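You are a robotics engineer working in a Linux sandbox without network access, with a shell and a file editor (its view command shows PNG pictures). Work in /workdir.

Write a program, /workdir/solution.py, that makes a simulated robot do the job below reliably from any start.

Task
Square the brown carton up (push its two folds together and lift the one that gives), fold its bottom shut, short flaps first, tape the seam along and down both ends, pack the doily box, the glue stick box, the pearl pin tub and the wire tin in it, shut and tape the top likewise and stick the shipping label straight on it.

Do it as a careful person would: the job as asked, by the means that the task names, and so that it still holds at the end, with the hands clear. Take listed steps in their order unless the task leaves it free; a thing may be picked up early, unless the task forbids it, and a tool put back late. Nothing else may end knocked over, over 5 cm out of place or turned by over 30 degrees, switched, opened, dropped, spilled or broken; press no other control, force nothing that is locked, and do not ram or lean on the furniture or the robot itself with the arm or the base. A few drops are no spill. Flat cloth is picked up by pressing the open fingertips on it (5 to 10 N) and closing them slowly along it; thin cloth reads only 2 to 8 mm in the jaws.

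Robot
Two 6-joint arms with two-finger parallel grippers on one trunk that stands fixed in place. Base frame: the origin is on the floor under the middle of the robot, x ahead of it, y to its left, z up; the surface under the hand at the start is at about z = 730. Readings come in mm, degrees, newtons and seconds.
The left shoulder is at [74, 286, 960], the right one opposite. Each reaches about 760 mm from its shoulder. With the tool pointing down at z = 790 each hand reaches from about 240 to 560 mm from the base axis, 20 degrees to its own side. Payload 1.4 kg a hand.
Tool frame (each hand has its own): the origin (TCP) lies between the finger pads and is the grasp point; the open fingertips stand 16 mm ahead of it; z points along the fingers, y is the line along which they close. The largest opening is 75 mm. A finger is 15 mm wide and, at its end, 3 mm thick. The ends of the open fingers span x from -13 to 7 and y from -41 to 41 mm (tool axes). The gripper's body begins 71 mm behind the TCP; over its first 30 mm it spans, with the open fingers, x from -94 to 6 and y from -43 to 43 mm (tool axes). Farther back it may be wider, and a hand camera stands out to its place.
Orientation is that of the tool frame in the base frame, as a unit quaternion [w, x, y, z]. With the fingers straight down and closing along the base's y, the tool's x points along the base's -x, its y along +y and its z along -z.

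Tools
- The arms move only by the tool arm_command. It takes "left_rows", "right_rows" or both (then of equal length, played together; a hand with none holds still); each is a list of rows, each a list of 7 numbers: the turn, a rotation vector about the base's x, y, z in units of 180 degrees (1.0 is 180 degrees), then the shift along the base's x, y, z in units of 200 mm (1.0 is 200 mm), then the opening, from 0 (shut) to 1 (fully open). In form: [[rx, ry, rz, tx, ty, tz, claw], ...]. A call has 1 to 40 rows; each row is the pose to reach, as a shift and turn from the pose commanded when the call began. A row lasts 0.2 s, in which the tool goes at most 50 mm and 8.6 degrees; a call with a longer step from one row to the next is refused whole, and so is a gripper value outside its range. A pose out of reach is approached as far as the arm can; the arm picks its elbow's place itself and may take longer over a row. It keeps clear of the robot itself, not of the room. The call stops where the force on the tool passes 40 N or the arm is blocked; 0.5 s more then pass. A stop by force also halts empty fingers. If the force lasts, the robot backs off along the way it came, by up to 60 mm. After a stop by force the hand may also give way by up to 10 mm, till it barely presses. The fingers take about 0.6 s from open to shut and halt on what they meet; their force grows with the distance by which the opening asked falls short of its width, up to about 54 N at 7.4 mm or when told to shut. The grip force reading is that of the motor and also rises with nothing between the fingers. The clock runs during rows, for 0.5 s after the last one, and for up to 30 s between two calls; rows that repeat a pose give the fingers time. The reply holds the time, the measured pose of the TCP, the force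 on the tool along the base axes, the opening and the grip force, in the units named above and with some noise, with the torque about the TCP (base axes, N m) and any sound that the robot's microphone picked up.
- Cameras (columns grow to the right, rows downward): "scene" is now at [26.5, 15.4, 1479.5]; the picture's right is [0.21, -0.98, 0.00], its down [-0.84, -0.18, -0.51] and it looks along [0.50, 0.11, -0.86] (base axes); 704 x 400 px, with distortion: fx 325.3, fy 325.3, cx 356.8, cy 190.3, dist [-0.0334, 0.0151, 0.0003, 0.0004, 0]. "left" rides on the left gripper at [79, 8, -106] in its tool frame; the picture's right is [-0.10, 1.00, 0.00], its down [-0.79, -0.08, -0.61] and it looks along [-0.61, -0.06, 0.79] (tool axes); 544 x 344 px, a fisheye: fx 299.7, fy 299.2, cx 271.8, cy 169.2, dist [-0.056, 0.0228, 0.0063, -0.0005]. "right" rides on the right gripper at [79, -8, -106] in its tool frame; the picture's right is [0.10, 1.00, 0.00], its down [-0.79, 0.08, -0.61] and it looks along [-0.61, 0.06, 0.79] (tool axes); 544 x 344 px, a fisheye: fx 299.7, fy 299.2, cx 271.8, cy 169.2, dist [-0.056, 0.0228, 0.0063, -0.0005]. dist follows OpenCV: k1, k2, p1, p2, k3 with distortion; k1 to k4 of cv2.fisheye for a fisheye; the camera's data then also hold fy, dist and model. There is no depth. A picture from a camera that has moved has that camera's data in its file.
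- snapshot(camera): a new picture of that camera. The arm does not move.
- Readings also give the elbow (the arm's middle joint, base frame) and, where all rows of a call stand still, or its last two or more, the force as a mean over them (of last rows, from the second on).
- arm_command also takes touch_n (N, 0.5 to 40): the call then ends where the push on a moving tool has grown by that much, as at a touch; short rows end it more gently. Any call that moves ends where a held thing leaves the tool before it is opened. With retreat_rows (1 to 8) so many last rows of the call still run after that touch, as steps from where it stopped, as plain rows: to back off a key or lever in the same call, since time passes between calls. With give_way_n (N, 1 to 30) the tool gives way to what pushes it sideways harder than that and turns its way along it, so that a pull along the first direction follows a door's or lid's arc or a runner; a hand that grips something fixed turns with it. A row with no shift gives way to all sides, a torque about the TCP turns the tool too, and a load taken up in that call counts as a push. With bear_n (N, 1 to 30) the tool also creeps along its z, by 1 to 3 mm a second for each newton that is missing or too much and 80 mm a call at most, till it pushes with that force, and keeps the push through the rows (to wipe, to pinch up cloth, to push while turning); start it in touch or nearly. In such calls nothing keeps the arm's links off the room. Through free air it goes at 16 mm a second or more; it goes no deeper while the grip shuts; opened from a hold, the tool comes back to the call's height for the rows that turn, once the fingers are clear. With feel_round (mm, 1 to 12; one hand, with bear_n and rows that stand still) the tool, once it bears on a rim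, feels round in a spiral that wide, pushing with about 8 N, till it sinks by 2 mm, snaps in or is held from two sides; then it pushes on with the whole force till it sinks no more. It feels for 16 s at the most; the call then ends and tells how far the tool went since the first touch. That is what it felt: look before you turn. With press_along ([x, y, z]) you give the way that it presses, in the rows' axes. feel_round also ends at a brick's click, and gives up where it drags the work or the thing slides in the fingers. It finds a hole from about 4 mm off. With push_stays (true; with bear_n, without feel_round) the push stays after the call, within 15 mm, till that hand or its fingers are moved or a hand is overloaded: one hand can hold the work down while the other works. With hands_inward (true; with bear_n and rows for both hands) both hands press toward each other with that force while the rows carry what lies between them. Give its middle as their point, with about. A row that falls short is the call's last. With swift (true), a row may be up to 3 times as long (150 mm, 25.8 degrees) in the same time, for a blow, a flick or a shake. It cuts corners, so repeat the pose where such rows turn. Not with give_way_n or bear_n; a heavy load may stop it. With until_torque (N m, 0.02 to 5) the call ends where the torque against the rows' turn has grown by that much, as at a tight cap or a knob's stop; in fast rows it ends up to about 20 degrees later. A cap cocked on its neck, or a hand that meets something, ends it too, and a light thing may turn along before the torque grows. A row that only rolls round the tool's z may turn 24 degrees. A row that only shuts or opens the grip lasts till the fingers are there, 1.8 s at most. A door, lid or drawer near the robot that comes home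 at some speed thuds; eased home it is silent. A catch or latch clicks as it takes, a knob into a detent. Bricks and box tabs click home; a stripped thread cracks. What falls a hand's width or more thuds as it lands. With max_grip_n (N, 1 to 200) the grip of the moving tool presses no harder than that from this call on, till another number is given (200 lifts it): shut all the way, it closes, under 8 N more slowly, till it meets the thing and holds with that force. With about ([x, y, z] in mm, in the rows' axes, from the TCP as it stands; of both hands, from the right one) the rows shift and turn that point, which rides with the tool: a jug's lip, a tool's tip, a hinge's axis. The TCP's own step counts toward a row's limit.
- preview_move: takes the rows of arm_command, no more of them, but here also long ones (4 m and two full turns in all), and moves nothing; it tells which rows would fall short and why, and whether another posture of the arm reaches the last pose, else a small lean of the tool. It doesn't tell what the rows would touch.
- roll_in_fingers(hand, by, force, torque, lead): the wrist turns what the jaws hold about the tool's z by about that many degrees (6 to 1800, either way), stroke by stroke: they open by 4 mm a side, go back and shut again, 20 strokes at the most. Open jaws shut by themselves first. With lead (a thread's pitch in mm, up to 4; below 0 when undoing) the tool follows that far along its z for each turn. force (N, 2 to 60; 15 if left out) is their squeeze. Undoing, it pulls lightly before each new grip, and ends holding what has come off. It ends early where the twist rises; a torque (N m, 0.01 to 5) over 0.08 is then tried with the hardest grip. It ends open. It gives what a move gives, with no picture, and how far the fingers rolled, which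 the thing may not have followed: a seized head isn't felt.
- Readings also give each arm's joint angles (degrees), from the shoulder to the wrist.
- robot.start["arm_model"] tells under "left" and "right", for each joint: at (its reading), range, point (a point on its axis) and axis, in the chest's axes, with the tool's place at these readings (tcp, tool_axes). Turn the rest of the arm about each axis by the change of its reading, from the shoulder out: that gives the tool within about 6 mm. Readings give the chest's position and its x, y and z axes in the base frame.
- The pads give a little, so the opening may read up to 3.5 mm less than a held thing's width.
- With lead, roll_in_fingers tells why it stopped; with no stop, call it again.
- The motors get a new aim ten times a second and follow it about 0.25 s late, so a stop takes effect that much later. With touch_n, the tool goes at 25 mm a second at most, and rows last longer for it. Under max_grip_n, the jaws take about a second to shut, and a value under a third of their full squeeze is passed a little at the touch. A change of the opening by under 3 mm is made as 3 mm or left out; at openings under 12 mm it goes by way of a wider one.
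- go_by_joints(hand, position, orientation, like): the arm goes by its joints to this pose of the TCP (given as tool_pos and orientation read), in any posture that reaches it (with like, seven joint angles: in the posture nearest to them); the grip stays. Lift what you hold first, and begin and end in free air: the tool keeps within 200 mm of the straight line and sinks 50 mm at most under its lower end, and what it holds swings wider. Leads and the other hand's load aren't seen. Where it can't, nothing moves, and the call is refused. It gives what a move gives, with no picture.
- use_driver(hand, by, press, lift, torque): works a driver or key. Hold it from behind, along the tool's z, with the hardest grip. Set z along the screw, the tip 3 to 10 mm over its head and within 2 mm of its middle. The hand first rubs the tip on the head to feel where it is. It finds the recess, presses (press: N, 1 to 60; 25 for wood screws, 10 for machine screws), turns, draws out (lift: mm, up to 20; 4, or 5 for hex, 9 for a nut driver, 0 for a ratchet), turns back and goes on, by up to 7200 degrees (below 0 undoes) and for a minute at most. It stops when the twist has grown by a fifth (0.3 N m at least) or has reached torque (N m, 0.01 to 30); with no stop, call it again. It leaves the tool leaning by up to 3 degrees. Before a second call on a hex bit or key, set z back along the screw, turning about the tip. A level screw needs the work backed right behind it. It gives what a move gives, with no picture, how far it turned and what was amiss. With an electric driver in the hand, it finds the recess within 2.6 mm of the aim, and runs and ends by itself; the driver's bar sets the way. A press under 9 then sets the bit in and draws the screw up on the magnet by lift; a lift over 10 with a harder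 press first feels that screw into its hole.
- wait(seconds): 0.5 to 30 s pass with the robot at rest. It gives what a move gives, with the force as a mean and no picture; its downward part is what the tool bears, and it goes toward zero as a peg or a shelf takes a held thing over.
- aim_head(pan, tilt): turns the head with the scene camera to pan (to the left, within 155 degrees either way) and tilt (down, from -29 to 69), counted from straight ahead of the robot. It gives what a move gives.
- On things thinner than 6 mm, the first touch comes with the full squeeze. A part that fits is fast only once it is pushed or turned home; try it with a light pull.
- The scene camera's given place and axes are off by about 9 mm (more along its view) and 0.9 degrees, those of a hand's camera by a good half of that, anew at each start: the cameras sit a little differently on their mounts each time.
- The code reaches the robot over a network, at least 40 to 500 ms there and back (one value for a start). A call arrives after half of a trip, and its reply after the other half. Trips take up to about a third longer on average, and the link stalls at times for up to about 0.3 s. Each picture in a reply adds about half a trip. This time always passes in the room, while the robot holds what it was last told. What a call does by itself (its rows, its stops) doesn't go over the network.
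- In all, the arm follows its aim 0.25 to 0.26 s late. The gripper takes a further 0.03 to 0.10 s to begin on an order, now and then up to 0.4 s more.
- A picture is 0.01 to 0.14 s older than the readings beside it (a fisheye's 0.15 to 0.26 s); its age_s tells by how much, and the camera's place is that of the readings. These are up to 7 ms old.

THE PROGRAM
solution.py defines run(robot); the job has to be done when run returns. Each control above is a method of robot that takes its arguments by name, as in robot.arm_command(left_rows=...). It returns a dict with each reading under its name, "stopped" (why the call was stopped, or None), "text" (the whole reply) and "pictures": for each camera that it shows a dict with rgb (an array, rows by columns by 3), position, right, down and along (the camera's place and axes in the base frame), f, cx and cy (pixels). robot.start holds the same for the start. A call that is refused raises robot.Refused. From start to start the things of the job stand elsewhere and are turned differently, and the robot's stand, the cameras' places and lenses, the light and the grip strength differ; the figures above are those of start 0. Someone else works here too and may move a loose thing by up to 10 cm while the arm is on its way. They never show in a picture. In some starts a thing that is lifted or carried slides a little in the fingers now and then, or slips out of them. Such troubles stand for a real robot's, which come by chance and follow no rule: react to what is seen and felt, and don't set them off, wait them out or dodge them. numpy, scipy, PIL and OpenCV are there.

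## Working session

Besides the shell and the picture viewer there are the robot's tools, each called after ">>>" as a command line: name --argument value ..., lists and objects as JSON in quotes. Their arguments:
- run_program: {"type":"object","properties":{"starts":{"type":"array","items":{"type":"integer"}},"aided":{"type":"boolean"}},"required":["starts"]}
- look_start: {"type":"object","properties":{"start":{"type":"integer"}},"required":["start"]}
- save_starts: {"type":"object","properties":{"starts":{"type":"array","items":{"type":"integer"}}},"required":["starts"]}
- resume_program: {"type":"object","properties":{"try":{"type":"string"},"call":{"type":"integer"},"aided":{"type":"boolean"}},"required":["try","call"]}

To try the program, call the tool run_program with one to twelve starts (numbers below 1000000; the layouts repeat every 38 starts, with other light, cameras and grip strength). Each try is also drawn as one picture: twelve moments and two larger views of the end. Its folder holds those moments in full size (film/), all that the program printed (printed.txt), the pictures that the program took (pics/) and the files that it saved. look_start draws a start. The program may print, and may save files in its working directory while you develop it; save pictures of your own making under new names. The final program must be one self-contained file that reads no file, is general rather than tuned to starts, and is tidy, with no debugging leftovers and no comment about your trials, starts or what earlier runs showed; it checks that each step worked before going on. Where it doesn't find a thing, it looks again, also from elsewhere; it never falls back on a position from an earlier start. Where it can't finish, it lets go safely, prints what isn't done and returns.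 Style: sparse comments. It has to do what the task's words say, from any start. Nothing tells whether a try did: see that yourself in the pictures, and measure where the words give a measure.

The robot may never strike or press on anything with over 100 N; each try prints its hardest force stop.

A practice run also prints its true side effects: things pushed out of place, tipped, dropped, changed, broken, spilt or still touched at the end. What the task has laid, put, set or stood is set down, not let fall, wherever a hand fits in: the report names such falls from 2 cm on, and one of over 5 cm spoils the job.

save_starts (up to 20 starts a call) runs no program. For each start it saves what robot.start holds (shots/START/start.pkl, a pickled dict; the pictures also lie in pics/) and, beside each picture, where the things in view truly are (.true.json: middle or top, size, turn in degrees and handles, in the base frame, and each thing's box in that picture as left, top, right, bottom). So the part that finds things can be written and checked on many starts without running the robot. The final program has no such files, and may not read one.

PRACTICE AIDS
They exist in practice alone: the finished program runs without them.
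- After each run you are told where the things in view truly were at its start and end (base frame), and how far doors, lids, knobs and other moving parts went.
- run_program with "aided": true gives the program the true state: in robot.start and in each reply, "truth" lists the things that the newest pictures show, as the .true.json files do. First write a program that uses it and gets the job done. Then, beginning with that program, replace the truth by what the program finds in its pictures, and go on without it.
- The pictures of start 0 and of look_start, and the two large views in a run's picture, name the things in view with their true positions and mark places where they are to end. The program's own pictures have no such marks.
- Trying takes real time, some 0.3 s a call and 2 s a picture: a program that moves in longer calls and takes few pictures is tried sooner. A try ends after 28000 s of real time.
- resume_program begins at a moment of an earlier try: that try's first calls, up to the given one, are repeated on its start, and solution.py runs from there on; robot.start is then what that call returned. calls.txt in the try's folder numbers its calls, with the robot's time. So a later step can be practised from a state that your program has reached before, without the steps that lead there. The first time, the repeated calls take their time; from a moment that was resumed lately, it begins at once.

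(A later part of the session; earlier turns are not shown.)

View /workdir/tmp/a.png

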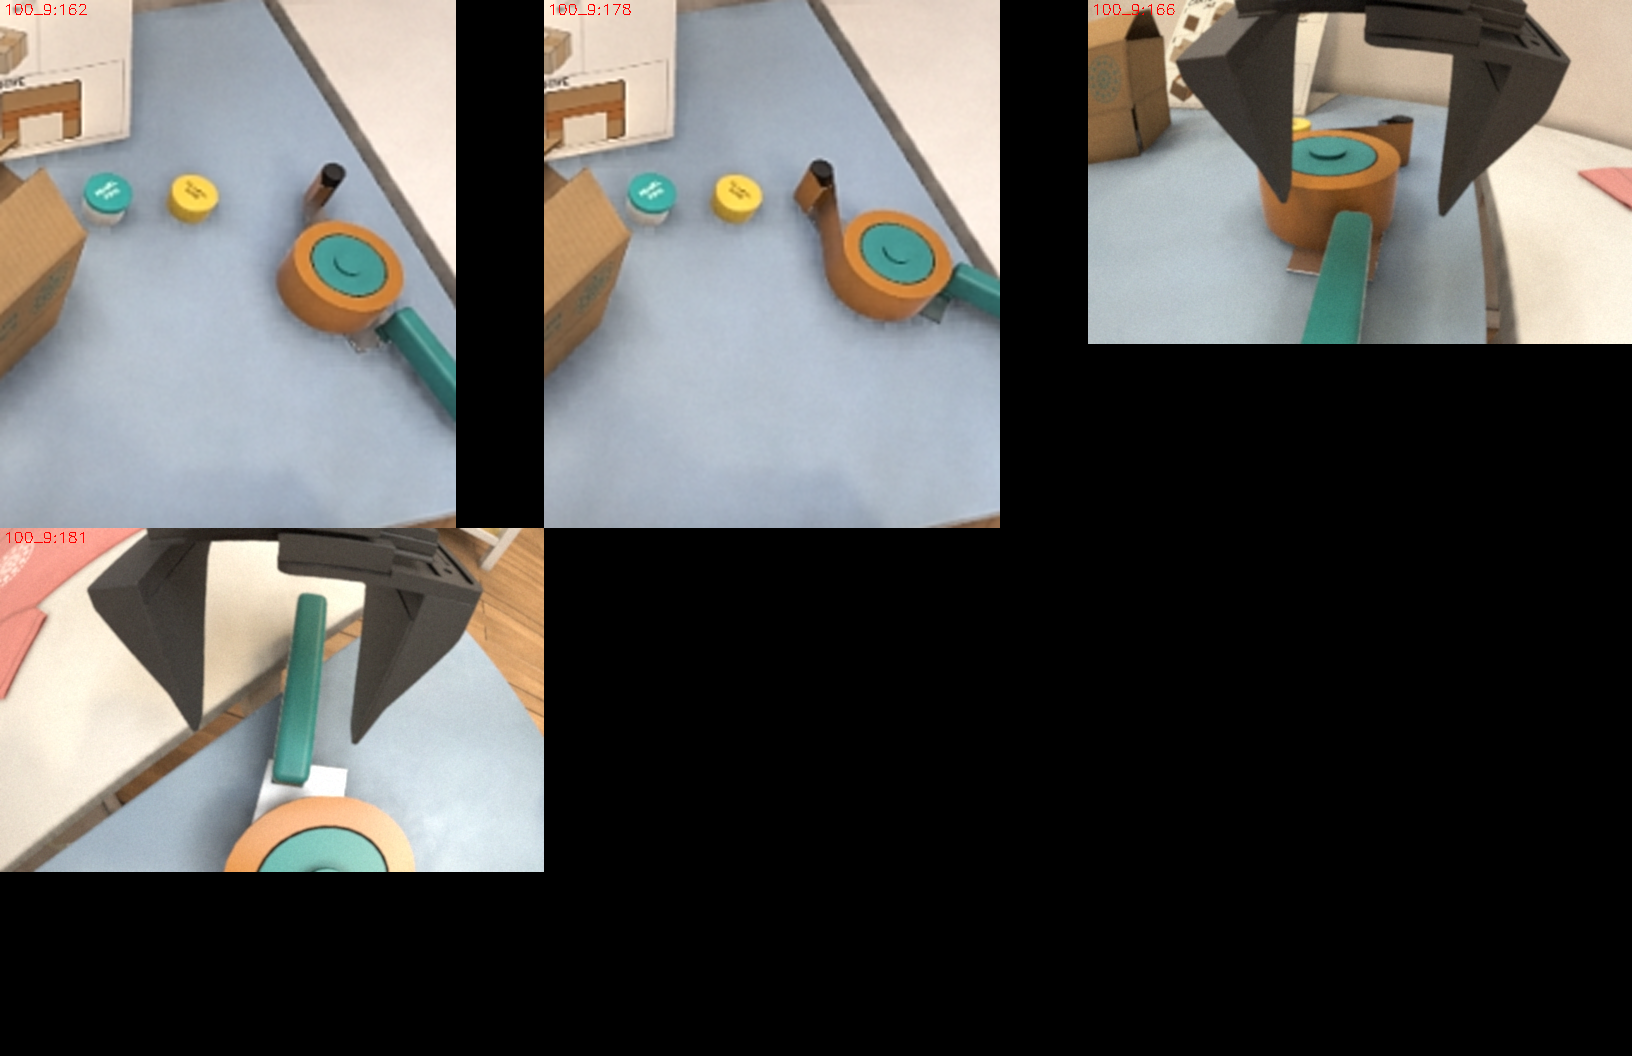

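```bash
cd /workdir/dev; wc -l *.py; cat core.py room.py
```

```text
   419 core.py
   239 dbg.py
   198 eyes.py
    16 hm.py
   294 job.py
   258 main.py
     9 mask.py
    23 montage.py
    24 overlay.py
   242 pack.py
    74 room.py
    13 see.py
   210 shapes.py
    15 t_kin.py
     6 t_views.py
   155 tape.py
    31 truecam.py
   138 vision.py
    18 walls.py
  2382 total
import math
import re
from contextlib import suppress
from functools import partial
from itertools import product
import numpy as np
import cv2
from scipy.spatial.transform import Rotation as Rot

TABLE = 730.0
X, Y, Z = np.eye(3)
HANDS = ('left', 'right')
STIFFNESS = np.array([270.0, 310, 270, 15.5, 12.2, 9.3])  # N m per radian
FLEX = np.array([0, 0.12, 0.05, 0.5, 0.75, 1.0])  # degrees per N m that the motors don't read
LEAST_BEND = 12.0  # of the elbow
WORKPLACE = np.array([380.0, -50, TABLE])


TRACE = []  # dev


def trace(*a):  # dev
    TRACE and TRACE[0](*a)  # dev


class Upset(Exception):
    """A step went otherwise than planned and may be tried again."""


class Short(Upset):
    """An arm didn't reach a pose."""


class Stuck(Exception):
    """The job can't go on."""


def vec(*a):
    return np.array(a, float)


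def unit(v):
    return np.asarray(v, float) / np.linalg.norm(v)


def cross(a, b):
    return vec(a[1] * b[2] - a[2] * b[1], a[2] * b[0] - a[0] * b[2], a[0] * b[1] - a[1] * b[0])


def turn(axis, deg):
    return spin(unit(axis) * deg)


def rotvec(R):
    return Rot.from_matrix(R).as_rotvec()


def angle(R):
    return math.degrees(np.linalg.norm(rotvec(R)))


def spin(degrees):
    return cv2.Rodrigues(np.radians(degrees))[0]


def heading(deg):
    return vec(math.cos(math.radians(deg)), math.sin(math.radians(deg)), 0)


def bearing(v):
    return math.degrees(math.atan2(v[1], v[0]))


def wrap(deg, period=360.0):
    return (deg + period / 2) % period - period / 2


def frame(z, y):
    """Tool axes with the fingers along z, closing as nearly as possible along y."""
    z = unit(z)
    y = unit(y - z * np.dot(y, z))
    return np.column_stack([cross(y, z), y, z])


def down(yaw=0.0, pitch=0.0, roll=0.0):
    """Fingers down, swung forward by pitch and to the left by roll, the whole turned by yaw."""
    return turn(Z, yaw) @ turn(Y, -pitch) @ turn(X, roll) @ np.diag([-1.0, 1.0, -1.0])


class Kinematics:
    """Closed-form joint angles of one arm, with the lengths taken from the robot's arm model."""

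    def __init__(self, model, chest):
        pt = np.array(model['point']) + chest
        ax = np.array(model['axis'])
        tool = np.array(model['tool_axes'])
        self.sign = np.sign(ax[0][2])
        self.base = vec(pt[0][0], pt[0][1], pt[1][2])
        self.lead = np.linalg.norm((pt[1] - self.base)[:2])
        self.upper = np.linalg.norm(pt[3] - pt[1])
        self.fore = np.linalg.norm(pt[4] - pt[3])
        wrist = pt[6] + ax[6] * np.dot(pt[5] - pt[6], ax[6])
        self.link = np.linalg.norm(wrist - pt[4])
        self.wrist = tool @ (wrist - np.array(model['tcp']) - chest)
        used = [0, 1, 3, 4, 5, 6]
        self.range = np.array(model['range'])[used]
        self.zero = np.zeros(6)
        self.zero = np.array(model['at'])[used] - self.solve(np.array(model['tcp']) + chest, tool.T)[0]
        self.stretched = self.zero[2] + LEAST_BEND
        self.range[2, 0] = self.stretched - 5
        self.error = np.zeros(12)  # joint offsets, then shift and turn of the arm's base
        self.load = 0.0, np.zeros(3)  # weight in the hand, and its place in the tool's frame

    def solve(self, p, R):
        """Joint angles and the places of shoulder, elbow, wrist pitch and wrist yaw; None if out of reach."""
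        w = p + R @ self.wrist
        e = unit((w - self.base) * [1, 1, 0])
        n = cross(Z, e)
        z = R[:, 2]
        d = unit(z - n * np.dot(z, n))
        j4 = w - self.link * d
        s = self.base + self.lead * e
        r, h = np.dot(j4 - s, e), j4[2] - s[2]
        span = math.hypot(r, h)
        if not abs(self.upper - self.fore) + 1 < span < self.upper + self.fore:
            return None, None
        up = math.atan2(h, r) + math.acos((self.upper ** 2 + span ** 2 - self.fore ** 2) / (2 * self.upper * span))
        elbow = s + self.upper * (math.cos(up) * e + math.sin(up) * Z)
        fore = math.atan2(j4[2] - elbow[2], np.dot(j4 - elbow, e))
        dip = math.atan2(d[2], np.dot(d, e))
        a5 = cross(d, n)
        q = np.degrees([self.sign * math.atan2(e[1], e[0]), -up, up - fore, fore - dip,
                        -self.sign * math.asin(np.dot(z, n)),
                        -self.sign * math.atan2(np.dot(a5, R[:, 1]), np.dot(a5, R[:, 0]))])
        return wrap(q + self.zero), np.array([s, elbow, j4, w])

    def forward(self, q):
        """Tool pose at these joint angles, with each joint's axis and a point on it."""
        q = q - self.zero
        e = heading(self.sign * q[0])
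        n = cross(Z, e)
        s = self.base + self.lead * e
        elbow = s + self.upper * turn(n, q[1]) @ e
        j4 = elbow + self.fore * turn(n, q[1] + q[2]) @ e
        d = turn(n, q[1] + q[2] + q[3]) @ e
        w = j4 + self.link * d
        a5 = cross(d, n)
        z = turn(a5, -self.sign * q[4]) @ d
        x = turn(z, self.sign * q[5]) @ a5
        R = np.column_stack([x, cross(z, x), z])
        axes = np.array([self.sign * Z, n, n, n, -self.sign * a5, self.sign * z])
        return w - R @ self.wrist, R, axes, np.array([self.base, s, elbow, j4, w, w])

    def levers(self, q, at):
        """Motion of a point on the tool for each joint's turn (mm per radian)."""
        _, _, axes, points = self.forward(q)
        return np.cross(axes, at - points)

    def torque(self, q, weight, at):
        p, R = self.forward(q)[:2]
        return self.levers(q, p + R @ at) @ Z * -weight / 1000

    def droop(self, q):
        return FLEX * (self.torque(q, 8.0, vec(-25, 0, -95)) + self.torque(q, *self.load))

    def true(self, p, R, error=None):
        """Where the tool is when the motors read this pose."""
        error = self.error if error is None else error
        q = self.solve(p, R)[0]
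        if q is not None:
            p, R = self.forward(q + self.droop(q) + error[:6])[:2]
        T = spin(error[9:])
        return WORKPLACE + T @ (p - WORKPLACE) + error[6:9], T @ R

    def read(self, p, R):
        """What the motors have to be told for the tool to come to this pose."""
        T = spin(self.error[9:]).T
        p, R = WORKPLACE + T @ (p - WORKPLACE - self.error[6:9]), T @ R
        q = self.solve(p, R)[0]
        if q is None:
            return p, R
        q = q - self.error[:6]
        return self.forward(q - self.droop(q) - np.degrees(self.torque(q, *self.load) / STIFFNESS))[:2]

    def within(self, p, R):
        """The place, drawn back if it lies a little beyond the stretched arm."""
        out = unit((p - self.base) * [1, 1, 0])
        for back in range(20):
            q = self.solve(*self.read(p - out * back, R))[0]
            if q is not None and q[2] > self.stretched:
                return p - out * back
        return p

    def pressing(self, p, R, force, at=None):
        """The pose to command so that the soft joints push with this force while the tool is at (p, R)."""
        q = self.solve(p, R)[0]
        if q is None:
            return p, R
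        torque = self.levers(q, p if at is None else at) @ force / 1000
        return self.forward(q + np.degrees(torque / STIFFNESS) + FLEX * torque)[:2]

    def margin(self, p, R):
        """Degrees left to the nearest joint stop (negative: not reachable)."""
        q = self.solve(*self.read(p, R))[0]
        if q is None:
            return -99.0
        return float(np.minimum(q - self.range[:, 0], self.range[:, 1] - q).min())


class Camera:
    """A picture with its lens and its pose (columns of R: right, down, along)."""

    def __init__(self, pic, name=None):
        self.name = name
        self.rgb = np.asarray(pic['rgb'])
        self.p = np.array(pic['position'], float)
        self.R = Rot.from_matrix(np.column_stack([pic['right'], pic['down'], pic['along']])).as_matrix()
        self.given = self.p, self.R
        self.K = np.array([[pic['f'], 0, pic['cx']], [0, pic.get('fy', pic['f']), pic['cy']], [0, 0, 1.0]])
        self.dist = np.array(pic.get('dist', np.zeros(5)), float)
        self.fisheye = pic.get('model') == 'fisheye'

    def project(self, pts):
        pts = np.asarray(pts, float)
        c = (pts.reshape(-1, 3) - self.p) @ self.R
        k = self.dist
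        if self.fisheye:
            r = np.hypot(c[:, 0], c[:, 1]) + 1e-9
            t = np.minimum(np.arctan2(r, c[:, 2]), 1.5)
            xy = c[:, :2] * (t * np.polyval([k[3], k[2], k[1], k[0], 1], t * t) / r)[:, None]
        else:
            x, y = (c[:, :2] / np.maximum(c[:, 2:], 1.0)).T
            s = x * x + y * y
            g = 1 + k[0] * s + k[1] * s * s + k[4] * s ** 3
            xy = np.column_stack([x * g + 2 * k[2] * x * y + k[3] * (s + 2 * x * x),
                                  y * g + k[2] * (s + 2 * y * y) + 2 * k[3] * x * y])
        return (xy * self.K.diagonal()[:2] + self.K[:2, 2]).reshape(pts.shape[:-1] + (2,))

    def rays(self, px):
        px = np.asarray(px, float)
        if self.fisheye:
            xy = (px.reshape(-1, 2) - self.K[:2, 2]) / self.K.diagonal()[:2]
            r = np.linalg.norm(xy, axis=1) + 1e-9
            t = r.copy()
            for _ in range(12):
                t = r / np.polyval([*self.dist[3::-1], 1], t * t)
            d = np.column_stack([xy * (np.sin(t) / r)[:, None], np.cos(t)])
        else:
            xy = cv2.undistortPoints(px.reshape(-1, 1, 2), self.K, self.dist).reshape(-1, 2)
            d = np.column_stack([xy, np.ones(len(xy))])
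            d /= np.linalg.norm(d, axis=1)[:, None]
        return (d @ self.R.T).reshape(px.shape[:-1] + (3,))

    def on_plane(self, px, z):
        d = self.rays(px)
        return self.p + d * ((z - self.p[2]) / d[..., 2])[..., None]


def blend(a, b, t):
    return a[0] + (b[0] - a[0]) * t, Rot.from_rotvec(rotvec(b[1] @ a[1].T) * t).as_matrix() @ a[1]


def nearest(path, pose):
    """The pose on a path that is closest to the given one."""
    poses = [blend(a, b, t) for a, b in zip(path, path[1:]) for t in np.linspace(0, 1, 21)]
    return min(poses, key=lambda q: np.sum((q[0] - pose[0]) ** 2) + angle(q[1] @ pose[1].T) ** 2)


class Rig:
    """Both arms, driven by absolute poses (p, R) with the opening in mm."""

    def __init__(self, robot):
        self.robot = robot
        self.state = robot.start
        self.heard = ''
        chest = np.array(robot.start['chest position'])
        self.kin = {h: Kinematics(robot.start['arm_model'][h], chest) for h in HANDS}
        self.order = {h: self.reading(h) for h in HANDS}
        self.aim = {h: self.pose(h) for h in HANDS}
        self.jaws = {h: 75.0 if self.opening(h) > 70 else self.opening(h) for h in HANDS}
        self.lens_error = {name: np.zeros(6) for name in ('scene', *HANDS)}
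        self.mount = {}
        for h in HANDS:
            cam, (p, R) = Camera(robot.start['pictures'][h], h), self.reading(h)
            self.mount[h] = R.T @ (cam.p - p), R.T @ cam.R

    def reading(self, h):
        w, x, y, z = self.state[h + '_orientation']
        return np.array(self.state[h + '_tool_pos']), Rot.from_quat([x, y, z, w]).as_matrix()

    def pose(self, h):
        return self.kin[h].true(*self.reading(h))

    def opening(self, h):
        return self.state[h + '_opening']

    def force(self, h):
        return np.array(self.state.get(h + '_mean force', self.state[h + '_ft_force']))

    def snap(self, name):
        if name in HANDS:
            self.wait(0.5)
        cam = Camera(self.robot.snapshot(camera=name)['pictures'][name], name)
        cam.p, cam.R = self.viewpoint(cam, self.lens_error[name])
        return cam

    def viewpoint(self, cam, lens_error, arm_error=None):
        """Where a picture was truly taken from."""
        p, R = cam.given
        if cam.name in HANDS:
            at, turned = self.mount[cam.name]
            p, R = self.kin[cam.name].true(p - R @ turned.T @ at, R @ turned.T, arm_error)
            p, R = p + R @ at, R @ turned
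        return p + R @ lens_error[:3], R @ spin(lens_error[3:])

    def wait(self, seconds):
        self.state = self.robot.wait(seconds=seconds)

    def play(self, tracks, carrying=False, **options):
        """tracks: hand -> one (p, R, opening) a row. Returns whether it ended at a touch that was asked for."""
        count = len(next(iter(tracks.values())))
        first = stops = 0
        while first < count:
            rows, orders = {}, {}
            for h, track in tracks.items():
                p0, R0 = last = self.order[h]
                orders[h] = []
                for p, R, jaws in track[first:first + 40]:
                    goal = self.kin[h].read(self.kin[h].within(p, R), R)
                    if self.kin[h].solve(*goal)[0] is None:
                        raise Short('out of reach')
                    size = max(np.linalg.norm(goal[0] - last[0]) / 49.5, angle(goal[1] @ last[1].T) / 8.5)
                    last = blend(last, goal, 1 / size) if size > 1 else goal
                    orders[h].append((*last, jaws))
                rows[h + '_rows'] = [[*map(float, rotvec(R @ R0.T) / math.pi), *map(float, (p - p0) / 200),
                                      float(np.clip(jaws / 75, 0, 1))] for p, R, jaws in orders[h]]
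            self.state = self.robot.arm_command(**rows, **options)
            self.heard += str(self.state.get('heard', ''))
            why = self.state['stopped']
            row = re.search(r'row (\d+)', why or '')
            played = min(int(row[1]), 40) if row else 40
            for h, track in tracks.items():
                done = [(*self.aim[h], self.jaws[h])] + track[first:first + played]
                told = [self.order[h]] + orders[h][:played]
                self.aim[h], self.jaws[h], self.order[h] = done[-1][:2], done[-1][2], told[-1][:2]
                if any(key.startswith(h + ' hand out of reach') for key in self.state):
                    self.aim[h], self.order[h] = self.pose(h), self.reading(h)
                    why = why or 'out of reach'
                elif why and 'now the measured one' in why and (h + ' hand' in why or len(tracks) == 1):
                    self.aim[h], self.order[h] = self.pose(h), self.reading(h)
                elif why:
                    self.aim[h], self.order[h] = nearest(done[-4:], self.pose(h)), nearest(told[-4:], self.reading(h))
            if not why:
                first += 40
            elif 'as much as was asked' in why:
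                return True
            elif 'held thing left' in why and not carrying and stops < 6:
                rest = {h: track[min(first + played, count) - 1:] for h, track in tracks.items()}
                lead = self.rows_to({h: track[:1] for h, track in rest.items()}, 20.0, 6.0)
                tracks = {h: lead[h] + rest[h][1:] for h in rest}
                first, count, stops = 0, len(next(iter(tracks.values()))), stops + 1
            else:
                raise (Short if why == 'out of reach' else Upset)(why)
        return False

    def rows_to(self, paths, step, spin):
        tracks = {h: [] for h in paths}
        last = {h: (*self.aim[h], self.jaws[h]) for h in paths}
        for points in zip(*paths.values()):
            goal = {h: (np.array(w[0], float), w[1], w[2] if len(w) > 2 else last[h][2]) for h, w in zip(paths, points)}
            n = max(max(np.linalg.norm(goal[h][0] - last[h][0]) / step, angle(goal[h][1] @ last[h][1].T) / spin)
                    for h in paths)
            n = max(1, math.ceil(n - 1e-6))
            for h in paths:
                tracks[h] += [(*blend(last[h], goal[h], k / n), last[h][2] + (goal[h][2] - last[h][2]) * k / n)
                              for k in range(1, n + 1)]
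            last = goal
        return tracks

    def follow(self, paths, step=30.0, spin=7.0, **options):
        """paths: hand -> waypoints (p, R[, opening]); the hands pass their waypoints together."""
        return self.play(self.rows_to(paths, step, spin), **options)

    def move(self, h, p=None, R=None, jaws=None, **options):
        goal = (self.aim[h][0] if p is None else p, self.aim[h][1] if R is None else R,
                self.jaws[h] if jaws is None else jaws)
        return self.follow({h: [goal]}, **options)

    def eased(self, h, p, R, margin=14):
        """The pose, with the fingers swung away from the shoulder as far as the joints need it."""
        kin = self.kin[h]
        out = unit((p - kin.base) * [1, 1, 0])
        for back in range(0, 200, 15):
            at = p - out * back
            best = max((turn(cross(out, Z), deg) @ R for deg in range(0, 46, 5)), key=lambda R: min(kin.margin(at, R), margin))
            if kin.margin(at, best) > 2:
                return at, best
        return p, R

    def rise(self, h, height, aside=(0, 0, 0), **options):
        """Straight up at first, then eased."""
        p, R = self.aim[h]
        return self.follow({h: [(p + Z * min(height, 30), R), self.eased(h, p + Z * height + aside, R)]}, **options)

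    def shift(self, h, by, **options):
        return self.move(h, self.aim[h][0] + by, **options)

    def lag(self, h):
        """What to add to a goal so that the joints' friction leaves the tool on it."""
        return np.clip(self.aim[h][0] - self.pose(h)[0], -10, 10) * 0.7

    def settle(self, h, p, **options):
        """Makes up for what the joints' friction has left of the way to p."""
        miss = np.clip(p - self.pose(h)[0], -9, 9)
        if np.abs(miss).max() > 2:
            self.shift(h, miss * 0.9, **options)

    def grip(self, h, jaws, force=200):
        return self.play({h: [(*self.aim[h], jaws)] * 2}, max_grip_n=force)
from core import *

LENGTH, WIDTH, HEIGHT, FLAP, BOARD = 200.0, 140.0, 91.0, 70.5, 3.5
SHORT_HEIGHT, FLOOR = 84.0, 7.0
TALL, LOW = 161.5, 92.75  # the upper long hinges, with the lower flaps open and shut
DOILIES, GLUE, TUB, TIN = 'doily box', 'glue stick box', 'pearl pin tub', 'wire tin'
GUN, LABEL, POSTER = 'tape gun', 'shipping label', 'poster'
FLAT, TUBE, CARTON = 'flat carton', 'lying carton', 'carton'
SIZE = {DOILIES: (105, 54, 32), GLUE: (108, 40, 22), TUB: (52, 52, 35), TIN: (51, 51, 26)}
ROUND = (TUB, TIN)

# Upright prisms in each thing's own frame: middle x and y, turn, length, width, corner radius, height.
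SHAPE = {name: [(0, 0, 0, l, w, w / 2 * (name in ROUND), h)] for name, (l, w, h) in SIZE.items()}
SHAPE[GUN] = [(-89, -17, 0, 128, 24, 0, 48), (36.5, 10, 0, 105, 105, 52, 58), (110, -33, -30, 96, 40, 10, 56)]
SHAPE[LABEL] = [(0, 26, 0, 120, 118, 0, 75), (0, 0, 0, 76, 114, 0, 76)]
SHAPE[FLAT] = [(70, 0, 0, 347, 232, 0, 10)]
SHAPE[TUBE] = [(10, 0, 0, 230, 232, 0, 147)]
SHAPE[CARTON] = [(0, 0, 0, 207, 147, 0, 165)]
SHAPE[POSTER] = [(25 + 40 * k, 0, 0, 50, 420, 0, 70 + 70 * k) for k in range(4)]


def axes(yaw):
    return heading(yaw), heading(yaw + 90)


def tilted(a, b, deg):
    return a * math.cos(math.radians(deg)) + b * math.sin(math.radians(deg))


def prisms(name, c, yaw):
    out = np.array(SHAPE[name], float)
    out[:, :2] = c[:2] + out[:, :2] @ turn(Z, yaw)[:2, :2].T
    out[:, 2] += yaw
    return out


def gaps(points, blocks):
    """Distance of each point from the nearest prism."""
    x, y = (points[..., None, :2] - blocks[:, :2]).T
    cos, sin = (f(np.radians(blocks[:, 2])) for f in (np.cos, np.sin))
    a = np.abs(x.T * cos + y.T * sin) - blocks[:, 3] / 2 + blocks[:, 5]
    b = np.abs(y.T * cos - x.T * sin) - blocks[:, 4] / 2 + blocks[:, 5]
    aside = np.hypot(np.maximum(a, 0), np.maximum(b, 0)) + np.minimum(np.maximum(a, b), 0) - blocks[:, 5]
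    return np.maximum(aside, points[..., 2:] - TABLE - blocks[:, 6]).min(-1)


def footprint(blocks, spacing=20):
    """Points on the table that cover the prisms."""
    out = []
    for x, y, yaw, length, width, radius, _ in blocks:
        a, b = np.meshgrid(*(np.linspace(-s / 2, s / 2, int(s / spacing) + 2) for s in (length, width)))
        u, v = axes(yaw)
        pts = vec(x, y, TABLE) + a.reshape(-1, 1) * u + b.reshape(-1, 1) * v
        out.append(pts[gaps(pts, np.array([[x, y, yaw, length, width, radius, 1]])) < 4])
    return np.vstack(out)


def hand_balls(jaws):
    """The hand as spheres (x, y, z, radius) in the tool's frame; the fingertips come first."""
    finger = ((5.5, 14.5, 1.5), (-6.5, 14.5, 1.5), (3, 0, 4), (-20, 0, 4), (0, -22, 7), (-38, -22, 7),
              (-4, -48, 11), (-45, -48, 11), (-84, -52, 11))
    balls = [(x, s * (jaws / 2 + r), z, r) for x, z, r in finger for s in (-1, 1)]
    balls += [(x, y, -71, 11) for x in (-84, -44, -4) for y in (-33, 0, 33)]
    balls += [(79, 0, -119, 17), (40, 0, -117, 8)] + [(-44, 0, z, 34) for z in (-120, -165, -210)]
    return np.array(balls, float)


def clearance(p, R, jaws, blocks):
    """Room between the hand and the prisms, the robot's own stand and (but for the fingertips) the table."""
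    balls = hand_balls(jaws)
    at = p + balls[:, :3] @ R.T
    room = np.minimum(gaps(at, blocks), np.maximum(at[:, 0] - 160, at[:, 2] - 862))
    room[8:] = np.minimum(room[8:], at[8:, 2] - TABLE)
    return float((room - balls[:, 3]).min())
```

```bash
cd /workdir/dev; cat vision.py shapes.py
```

```text
from room import *


def carton(centre, R, skew=90.0, upper=(0, 0, 0, 0), lower=(0, 0, 0, 0)):
    """The panels as (middle, half sides). R: length, width, tube axis; flaps: left, right, near, far."""
    u, v, w = R.T
    side = tilted(u, v, skew)
    out = tilted(u, v, skew - 90)
    walls = ((-u * LENGTH / 2, -out, side, WIDTH, SHORT_HEIGHT), (u * LENGTH / 2, out, side, WIDTH, SHORT_HEIGHT),
             (-side * WIDTH / 2, -v, u, LENGTH, HEIGHT), (side * WIDTH / 2, v, u, LENGTH, HEIGHT))
    panels = []
    for k, (at, normal, along, length, height) in enumerate(walls):
        middle = centre + at + normal * BOARD / 2
        panels.append([middle, along * (length / 2 + 0.7), w * (height / 2 + 2.5), normal * BOARD / 2])
        for end, angles in ((w, upper), (-w, lower)):
            d = tilted(end, -normal, angles[k])
            panels.append([middle + end * height / 2 + d * (FLAP + 2.5) / 2, along * (length / 2 - 2.8),
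                           d * (FLAP - 2.5) / 2, tilted(normal, end, angles[k]) * BOARD / 2])
    return np.array(panels)


def lying(c, yaw, skew):
    """The tube on its front wall, whose middle is at c."""
    u, v = axes(yaw)
    return carton(c + Z * BOARD + tilted(u, Z, skew) * WIDTH / 2, np.column_stack([u, Z, -v]), skew)


def upright(c, yaw, skew, level, flaps):
    """The carton with its upper hinges at this level."""
    lower = [0 if level == TALL else 90] * 4
    return carton(c + Z * (level - HEIGHT / 2), turn(Z, yaw), skew, flaps, lower)


def tipped(c, yaw, skew):
    """The carton on a long wall, with its shut end away from the robot."""
    u, v = axes(yaw)
    return carton(c + Z * (WIDTH / 2 + BOARD), np.column_stack([u, Z, -v]), skew, lower=[90] * 4)


def corners(panels):
    signs = np.array([(1, a, b, c) for a in (-1, 1) for b in (-1, 1) for c in (-1, 1)])
    return (signs @ panels).reshape(-1, 3)


def chroma(rgb):
    level = np.log(np.asarray(rgb, np.float32) + 6)
    return np.stack([level[..., 0] - level[..., 1], level[..., 2] - level[..., 1]], -1)


def hits(solids, origin, rays):
    """Distance along each ray to each box (inf for a miss)."""
    inverse = np.linalg.inv(solids[:, 1:])
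    o = np.einsum('kj,kji->ki', origin - solids[:, 0], inverse)
    d = np.einsum('nj,kji->nki', rays, inverse) + 1e-12
    a, b = (-1 - o) / d, (1 - o) / d
    enter, leave = np.minimum(a, b).max(2), np.maximum(a, b).min(2)
    return np.where((enter < leave) & (enter > 0), enter, np.inf)


def outline(cam, solids, spacing):
    """Points on the outline of the boxes: their box, place on it, pixel and outward normal."""
    index, local, along = [], [], []
    for k, solid in enumerate(solids):
        for axis in range(3):
            count = int(2 * np.linalg.norm(solid[1 + axis]) / spacing)
            for a, b in ((-1, -1), (-1, 1), (1, -1), (1, 1)):
                for t in (np.arange(count) + 0.5) / max(count, 1) * 2 - 1:
                    index.append(k)
                    local.append([1, *np.roll([t, a, b], axis)])
                    along.append(unit(solid[1 + axis]))
    index, local = np.array(index), np.array(local)
    pts = np.einsum('ni,nij->nj', local, solids[index])
    px = cam.project(pts)
    tangent = cam.project(pts + np.array(along)) - px
    normal = tangent[:, ::-1] * [1, -1] / (np.linalg.norm(tangent, axis=1)[:, None] + 1e-9)
    size = vec(*cam.rgb.shape[1::-1])
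    seen = ((pts - cam.p) @ cam.R[:, 2] > 30) & (px > 4).all(1) & (px < size - 5).all(1)
    index, local, px, normal = index[seen], local[seen], px[seen], normal[seen]
    if not len(px):
        return index, local, px, normal
    free = {s: np.all([np.isinf(hits(solids, cam.p, cam.rays(px + normal * s * d))).all(1) for d in (0.05, 3)], 0) for s in (1, -1)}
    keep = free[1] ^ free[-1]
    return index[keep], local[keep], px[keep], (normal * np.where(free[1], 1, -1)[:, None])[keep]


def find_edges(cam, px, normal, reach):
    """How far along each normal the thing's colour gives way to the table's, and whether it does."""
    d = np.arange(-reach - 4, reach + 4.01, 0.5)
    at = (px[:, None] + normal[:, None] * d[:, None]).astype(np.float32)
    f = cv2.remap(cam.warmth, at[..., 0], at[..., 1], cv2.INTER_LINEAR, borderValue=0.5)
    total = np.cumsum(np.clip(f, -0.1, 1.1), 1)
    n = f.shape[1] - 16
    inside, outside = (total[:, 5:5 + n] - total[:, 0:n]) / 5, (total[:, 15:15 + n] - total[:, 10:10 + n]) / 5
    score = np.where((inside > 0.68) & (outside < 0.28), inside - outside + 1 - 0.3 * np.abs(d[8:-8]) / reach, 0)
    best = score.argmax(1)
    rows = np.arange(len(px))
    window = f[rows[:, None], best[:, None] + np.arange(1, 16)]
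    hi, lo = inside[rows, best][:, None], outside[rows, best][:, None]
    share = np.clip((window - lo) / np.maximum(hi - lo, 0.1), 0, 1)
    return d[best + 8] + (share.sum(1) - 7.5) * 0.5, score[rows, best] > 0


def fit(cams, model, x, prior, reaches=(24, 12, 6, 3, 3), spacing=8.0):
    """model(x) gives the boxes and each camera's pose; prior(x) further residuals. Returns x and the share of good edges."""
    x = np.array(x, float)

    def place(x):
        solids, poses = model(x)
        for cam, (p, R) in zip(cams, poses):
            cam.p, cam.R = p, R
        return solids

    for reach in reaches:
        solids, marks, count = place(x), [], 0
        for cam in cams:
            index, local, px, normal = outline(cam, solids, spacing)
            count += len(px)
            if len(px):
                d, ok = find_edges(cam, px, normal, reach)
                marks.append((cam, index[ok], local[ok], (px + normal * d[:, None])[ok], normal[ok]))

        def residual(x):
            solids = place(x)
            return np.concatenate([((cam.project(np.einsum('ni,nij->nj', local, solids[index])) - px) * normal).sum(1)
                                   for cam, index, local, px, normal in marks] + [prior(x)])

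        r = residual(x)
        n = len(r) - len(prior(x))
        J = np.column_stack([(residual(x + 0.01 * e) - r) / 0.01 for e in np.eye(len(x))])
        step = np.zeros(len(x))
        for scale in np.geomspace(reach, max(0.6, reach / 6), 6):
            w = np.ones(len(r))
            w[:n] = 0.25 / (1 + ((r + J @ step)[:n] / scale) ** 2) ** 2
            step = -np.linalg.solve(J.T @ (J * w[:, None]) + 1e-9 * np.eye(len(x)), J.T @ (r * w))
        x += step
    r = residual(x)[:n]
    fit.last = marks, r, np.linalg.inv(J.T @ (J * w[:, None]) + 1e-9 * np.eye(len(x)))
    return x, np.sum(np.abs(r) < 1.5) / max(count, 1)
from vision import *
from scipy.ndimage import binary_fill_holes, map_coordinates

CELL = 4.0
PALE = 0.3  # paper and walls are less brown than this
GRID = np.stack(np.meshgrid(np.arange(60, 960, CELL), np.arange(-720, 640, CELL), [TABLE], indexing='ij'), -1)[:, :, 0]


def block(x, y, length, width, low, high):
    edge = np.linspace(-0.5, 0.5, 5)
    ring = [(a, b) for a in edge for b in edge if max(abs(a), abs(b)) == 0.5]
    return np.array([(x + a * length, y + b * width, z) for a, b in ring for z in (low, high)])


def drum(x, y, radius, low, high):
    return np.array([vec(x, y, z) + heading(a) * radius for a in range(0, 360, 15) for z in (low, high)])


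# The convex coloured parts of each thing, in its own frame.
PARTS = {DOILIES: [('pink', block(0, 0, 105, 54, 0, 32))], GLUE: [('purple', block(0, 0, 108, 40, 0, 22))],
         TUB: [('teal', drum(0, 0, 26, 27, 35))], TIN: [('yellow', drum(0, 0, 25.5, 0, 26))],
         GUN: [('teal', drum(36.5, 10, 36.5, 55, 55)), ('teal', block(-90, -17, 127, 20, 11, 47))],
         LABEL: [('white', block(0, 0, 76, 114, 75, 75))] * 2 + [('black', block(0, 26, 110, 108, 75, 75))],
         FLAT: [('card', block(70, 0, 347, 232, 0, 7))]}


def placed(name, x):
    T, at = turn(Z, x[2]).T, vec(x[0], x[1], TABLE)
    return [(colour, at + pts @ T) for colour, pts in PARTS[name]]


def climb(score, x, steps, finest):
    x, scale = np.array(x, float), 1.0
    best = score(x)
    while scale > finest:
        moved = False
        for step in np.diag(steps)[np.flatnonzero(steps)] * scale:
            for sign in (1, -1):
                while (value := score(x + sign * step)) > best + 1e-3:
                    x, best, moved = x + sign * step, value, True
        scale /= 1 if moved else 2
    return x


def table_tint(cams):
    """The colour of the bare table in one camera's pictures."""
    tints = []
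    for cam in cams:
        px = np.stack(np.meshgrid(*(np.arange(0, n, 3) for n in cam.rgb.shape[1::-1])), -1)
        tint = chroma(cv2.blur(cam.rgb, (3, 3)))[::3, ::3]
        good = (cam.rays(px)[..., 2] < -0.2) & (np.abs(cam.on_plane(px, TABLE)[..., :2] - (450, -50)) < (220, 400)).all(2)
        tints.append(tint[good & (cam.rgb[::3, ::3].mean(2) > 85) & (np.abs(tint).max(2) < 0.3)])
    tint = np.vstack(tints)
    warmth = tint[:, 0] - tint[:, 1]
    return np.median(tint[warmth < np.percentile(warmth, 10) + 0.08], 0)


def cells(points):
    """The map's row and column of each point."""
    index = np.rint((points[..., :2] - GRID[0, 0, :2]) / CELL).astype(int)
    return tuple(np.moveaxis(np.clip(index, 0, np.array(GRID.shape[:2]) - 1), -1, 0))


def room_in(mask):
    """For each cell of a map, how far it lies inside the mask."""
    return cv2.distanceTransform(np.pad(mask, 1).astype(np.uint8), cv2.DIST_L2, 5)[1:-1, 1:-1] * CELL


class View:
    """The colours in a picture, counted from the table's, for laying outlines over them."""

    def __init__(self, cam, reference, backdrop=False):
        self.cam, self.backdrop = cam, backdrop
        self.tint = (chroma(cam.rgb) - reference).astype(np.float32)
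        self.light = cam.rgb.mean(2, dtype=np.float32)
        soft = cv2.blur(self.tint, (3, 3))
        self.table = (soft[..., 0] - soft[..., 1] < 0.12) & (np.linalg.norm(soft, axis=2) < 0.2) & (self.light > 70)
        self.level = float(np.median(self.light[self.table])) if self.table.sum() > 500 else 180.0
        self.table &= (self.light > self.level / 2) & (self.light < 249)
        self.dark = (self.light < self.level * 0.55) & (np.linalg.norm(soft, axis=2) < 0.36)
        self.shares, self.sums = {}, {}
        cam.warmth = (self.tint[..., 0] - self.tint[..., 1]) / 0.78

    def share(self, colour):
        """How much of each pixel has this colour; print on it counts with it."""
        if colour not in self.shares:
            if colour in ('white', 'black'):
                share = np.clip((self.light / self.level - 0.6) / 0.5, 0, 1) * (np.linalg.norm(self.tint, axis=2) < 0.4)
                share = 1 - share if colour == 'black' else share
            else:
                value, floor = self.measure(colour)
                pale = PALE if colour == 'card' else 0.0
                peak, low = (f(cv2.blur(value, (2, 2)), np.ones((5, 5))) for f in (cv2.dilate, cv2.erode))
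                low = np.minimum(low, pale)
                share = np.clip((value - low) / (np.maximum(peak, floor) - low) * 1.5 - 0.25, 0, 1) * (peak > pale * 1.2)
            if colour != 'black':
                solid = (share > 0.5).astype(np.uint8)
                solid = solid if colour == 'white' else cv2.morphologyEx(solid, cv2.MORPH_CLOSE, np.ones((3, 3)))
                solid = solid if colour == 'white' else binary_fill_holes(solid).astype(np.uint8)
                share = np.maximum(share, cv2.erode(solid, np.ones((3, 3))))
            self.shares[colour] = share.astype(np.float32)
        return self.shares[colour]

    def measure(self, colour):
        """A value that is high on this colour, and the least that a clear patch of it has."""
        red, blue = self.tint[..., 0], self.tint[..., 1]
        lit = np.clip(self.light / 25 - 1, 0, 1)
        if colour == 'teal':
            glossy = np.minimum(-red - blue, 0.3) * (red < -0.03) * (self.light > 0.6 * self.level)
            return np.maximum(-red * lit, glossy), 0.3
        if colour == 'paper':
            return np.clip(0.62 - red + blue, 0, 0.3) * ~self.dark * (self.light > 0.8 * self.level), 0.3
        magenta = np.maximum(0.8 * red + 0.6 * blue, 0) * lit
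        warm = np.maximum(0.5 * red - 0.87 * blue, 0) * lit
        weight = (magenta if colour in ('pink', 'purple') else warm) ** 4
        core = cv2.blur(self.tint * weight[..., None], (5, 5)) / (cv2.blur(weight, (5, 5)) + 1e-9)[..., None]
        if colour in ('pink', 'purple'):
            hue = np.degrees(np.arctan2(core[..., 1] + 0.1, core[..., 0] - 0.08))
            low, high = (-8, 33) if colour == 'pink' else (33, 80)
            return magenta * (low < hue) * (hue < high), 0.2
        hue, strength = np.degrees(np.arctan2(core[..., 1], core[..., 0])), np.linalg.norm(core, axis=2)
        yellow = (-95 < hue) & (hue < -68) & (strength > 0.5)
        if colour == 'yellow':
            return warm * yellow, 0.6
        brown = warm * (-85 < hue) * (hue < -38) * ~yellow * ~self.dark
        return (np.maximum(brown - 0.55, 0), 0.22) if colour == 'tape' else (np.minimum(brown, 0.5), 0.46)

    def inside(self, colour, pts):
        """Within the outline of a convex body: pixels of that colour, pixels that are surely not, and all."""
        if colour not in self.sums:
            share = self.share(colour)
            bare = cv2.dilate(self.table.astype(np.uint8), np.ones((5, 5))) > 0
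            against = (1 - share) * np.where(bare | (colour in ('white', 'black')), 1, np.where(self.dark, 0.05, 0.3))
            telling = np.logical_not(self.backdrop) if colour == 'card' else 1
            self.sums[colour] = [np.cumsum(np.pad(a * telling, 1), 1) for a in (share, against)]
        hull = cv2.convexHull(self.cam.project(pts).astype(np.float32))[:, 0].astype(float)
        hull = np.vstack([hull, hull[:1]])
        along = np.r_[0, np.cumsum(np.linalg.norm(np.diff(hull, axis=0), axis=1))]
        at = np.union1d(along, np.linspace(0, along[-1], int(min(along[-1] / 1.5, 600)) + 2))
        x, y = (np.interp(at, along, hull[:, k]) for k in (0, 1))
        dy, x, y = np.diff(y), (x[1:] + x[:-1]) / 2, (y[1:] + y[:-1]) / 2
        return vec(*(map_coordinates(a, [y + 1, x + 0.5], order=1, mode='nearest') @ dy for a in self.sums[colour]), x @ dy)

    def cover(self, parts):
        return sum(self.inside(colour, pts) for colour, pts in parts)

    def match(self, model, starts, steps, cost=lambda x: 0.0):
        """The x that puts the parts model(x) best on their colours."""
        def score(x):
            right, wrong, _ = self.cover(model(x))
            return right - wrong - cost(x)

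        rough = [climb(score, x, steps, 0.4) for x in starts]
        return climb(score, max(rough, key=score), np.array(steps) / 4, 0.1)

    def blobs(self, colour, height, least=25):
        """The patches of a colour: their place at this height and their pixel count."""
        count, _, stats, middles = cv2.connectedComponentsWithStats((self.share(colour) > 0.5).astype(np.uint8))
        return [(self.cam.on_plane(middles[k], TABLE + height), stats[k, 4]) for k in range(1, count)
                if stats[k, 4] >= least and self.cam.rays(middles[k])[2] < -0.1]

    def plan(self, picture, height=0.0):
        """The picture as a map of the plane at this height."""
        px = self.cam.project(GRID + Z * height).astype(np.float32)
        ahead = (GRID + Z * height - self.cam.p) @ self.cam.R[:, 2] > 30
        return cv2.remap(picture.astype(np.float32), px[..., 0], px[..., 1], cv2.INTER_LINEAR) * ahead

    def label_starts(self, allowed):
        """Where a white patch of the label's size has black on three sides."""
        white = self.plan(self.share('white'), 75)
        near = GRID[:45, :45] - GRID[22, 22] + Z * TABLE
        best = []
        for yaw in range(-180, 0, 10):
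            feeder, label = (gaps(near, part[None]) for part in prisms(LABEL, 0 * Z, yaw))
            paper, rim = label < -2, (label > 4) & (feeder < -4)
            fit = cv2.filter2D(white, -1, paper / paper.sum() - rim / rim.sum()) * allowed(GRID)
            best.append((fit.max(), *GRID.reshape(-1, 3)[fit.argmax(), :2], yaw))
        return [max(best)[1:]]

    def worth(self, name, x):
        """From 0 to 1: how well the picture shows the thing at this place."""
        parts = placed(name, x)
        right, wrong, area = self.cover(parts[:1] if name == LABEL else parts)
        if name == LABEL:
            black, _, top = self.inside(*parts[2])
            return right / area * min(1, black / top / 0.36)
        return (right + (area - right - wrong) / 4) / area

    def refine(self, name, starts):
        return self.match(lambda x: placed(name, x), starts, (6, 6, 0 if name in ROUND else 6))

    def locate(self, name, allowed):
        """The likeliest place (x, y, yaw) of a thing on the table, after its worth."""
        if name == LABEL:
            x = self.refine(name, self.label_starts(allowed))
            return self.worth(name, x), x
        colour, pts = PARTS[name][0]
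        middle = pts.mean(0)
        turns = (0,) if name in ROUND else range(0, 360, 40) if name == GUN else range(-160, 0, 45)
        found = [(0.0, np.zeros(3))]
        for at, count in self.blobs(colour, middle[2]):
            starts = [vec(*(at - turn(Z, yaw) @ middle)[:2], yaw) for yaw in turns]
            if allowed(at) and 0.25 < count / self.inside(*placed(name, starts[0])[0])[2] < 1.9:
                x = self.refine(name, starts)
                explained = min(1, self.inside(*placed(name, x)[0])[0] / count * 1.15)
                found.append((self.worth(name, x) * explained ** 2, x))
        worth, x = max(found, key=lambda f: f[0])
        if name == FLAT and wrap(x[2]) > 0:
            x = x + vec(*(heading(x[2]) * WIDTH)[:2], 180)
        return worth, vec(*x[:2], wrap(x[2]))
```

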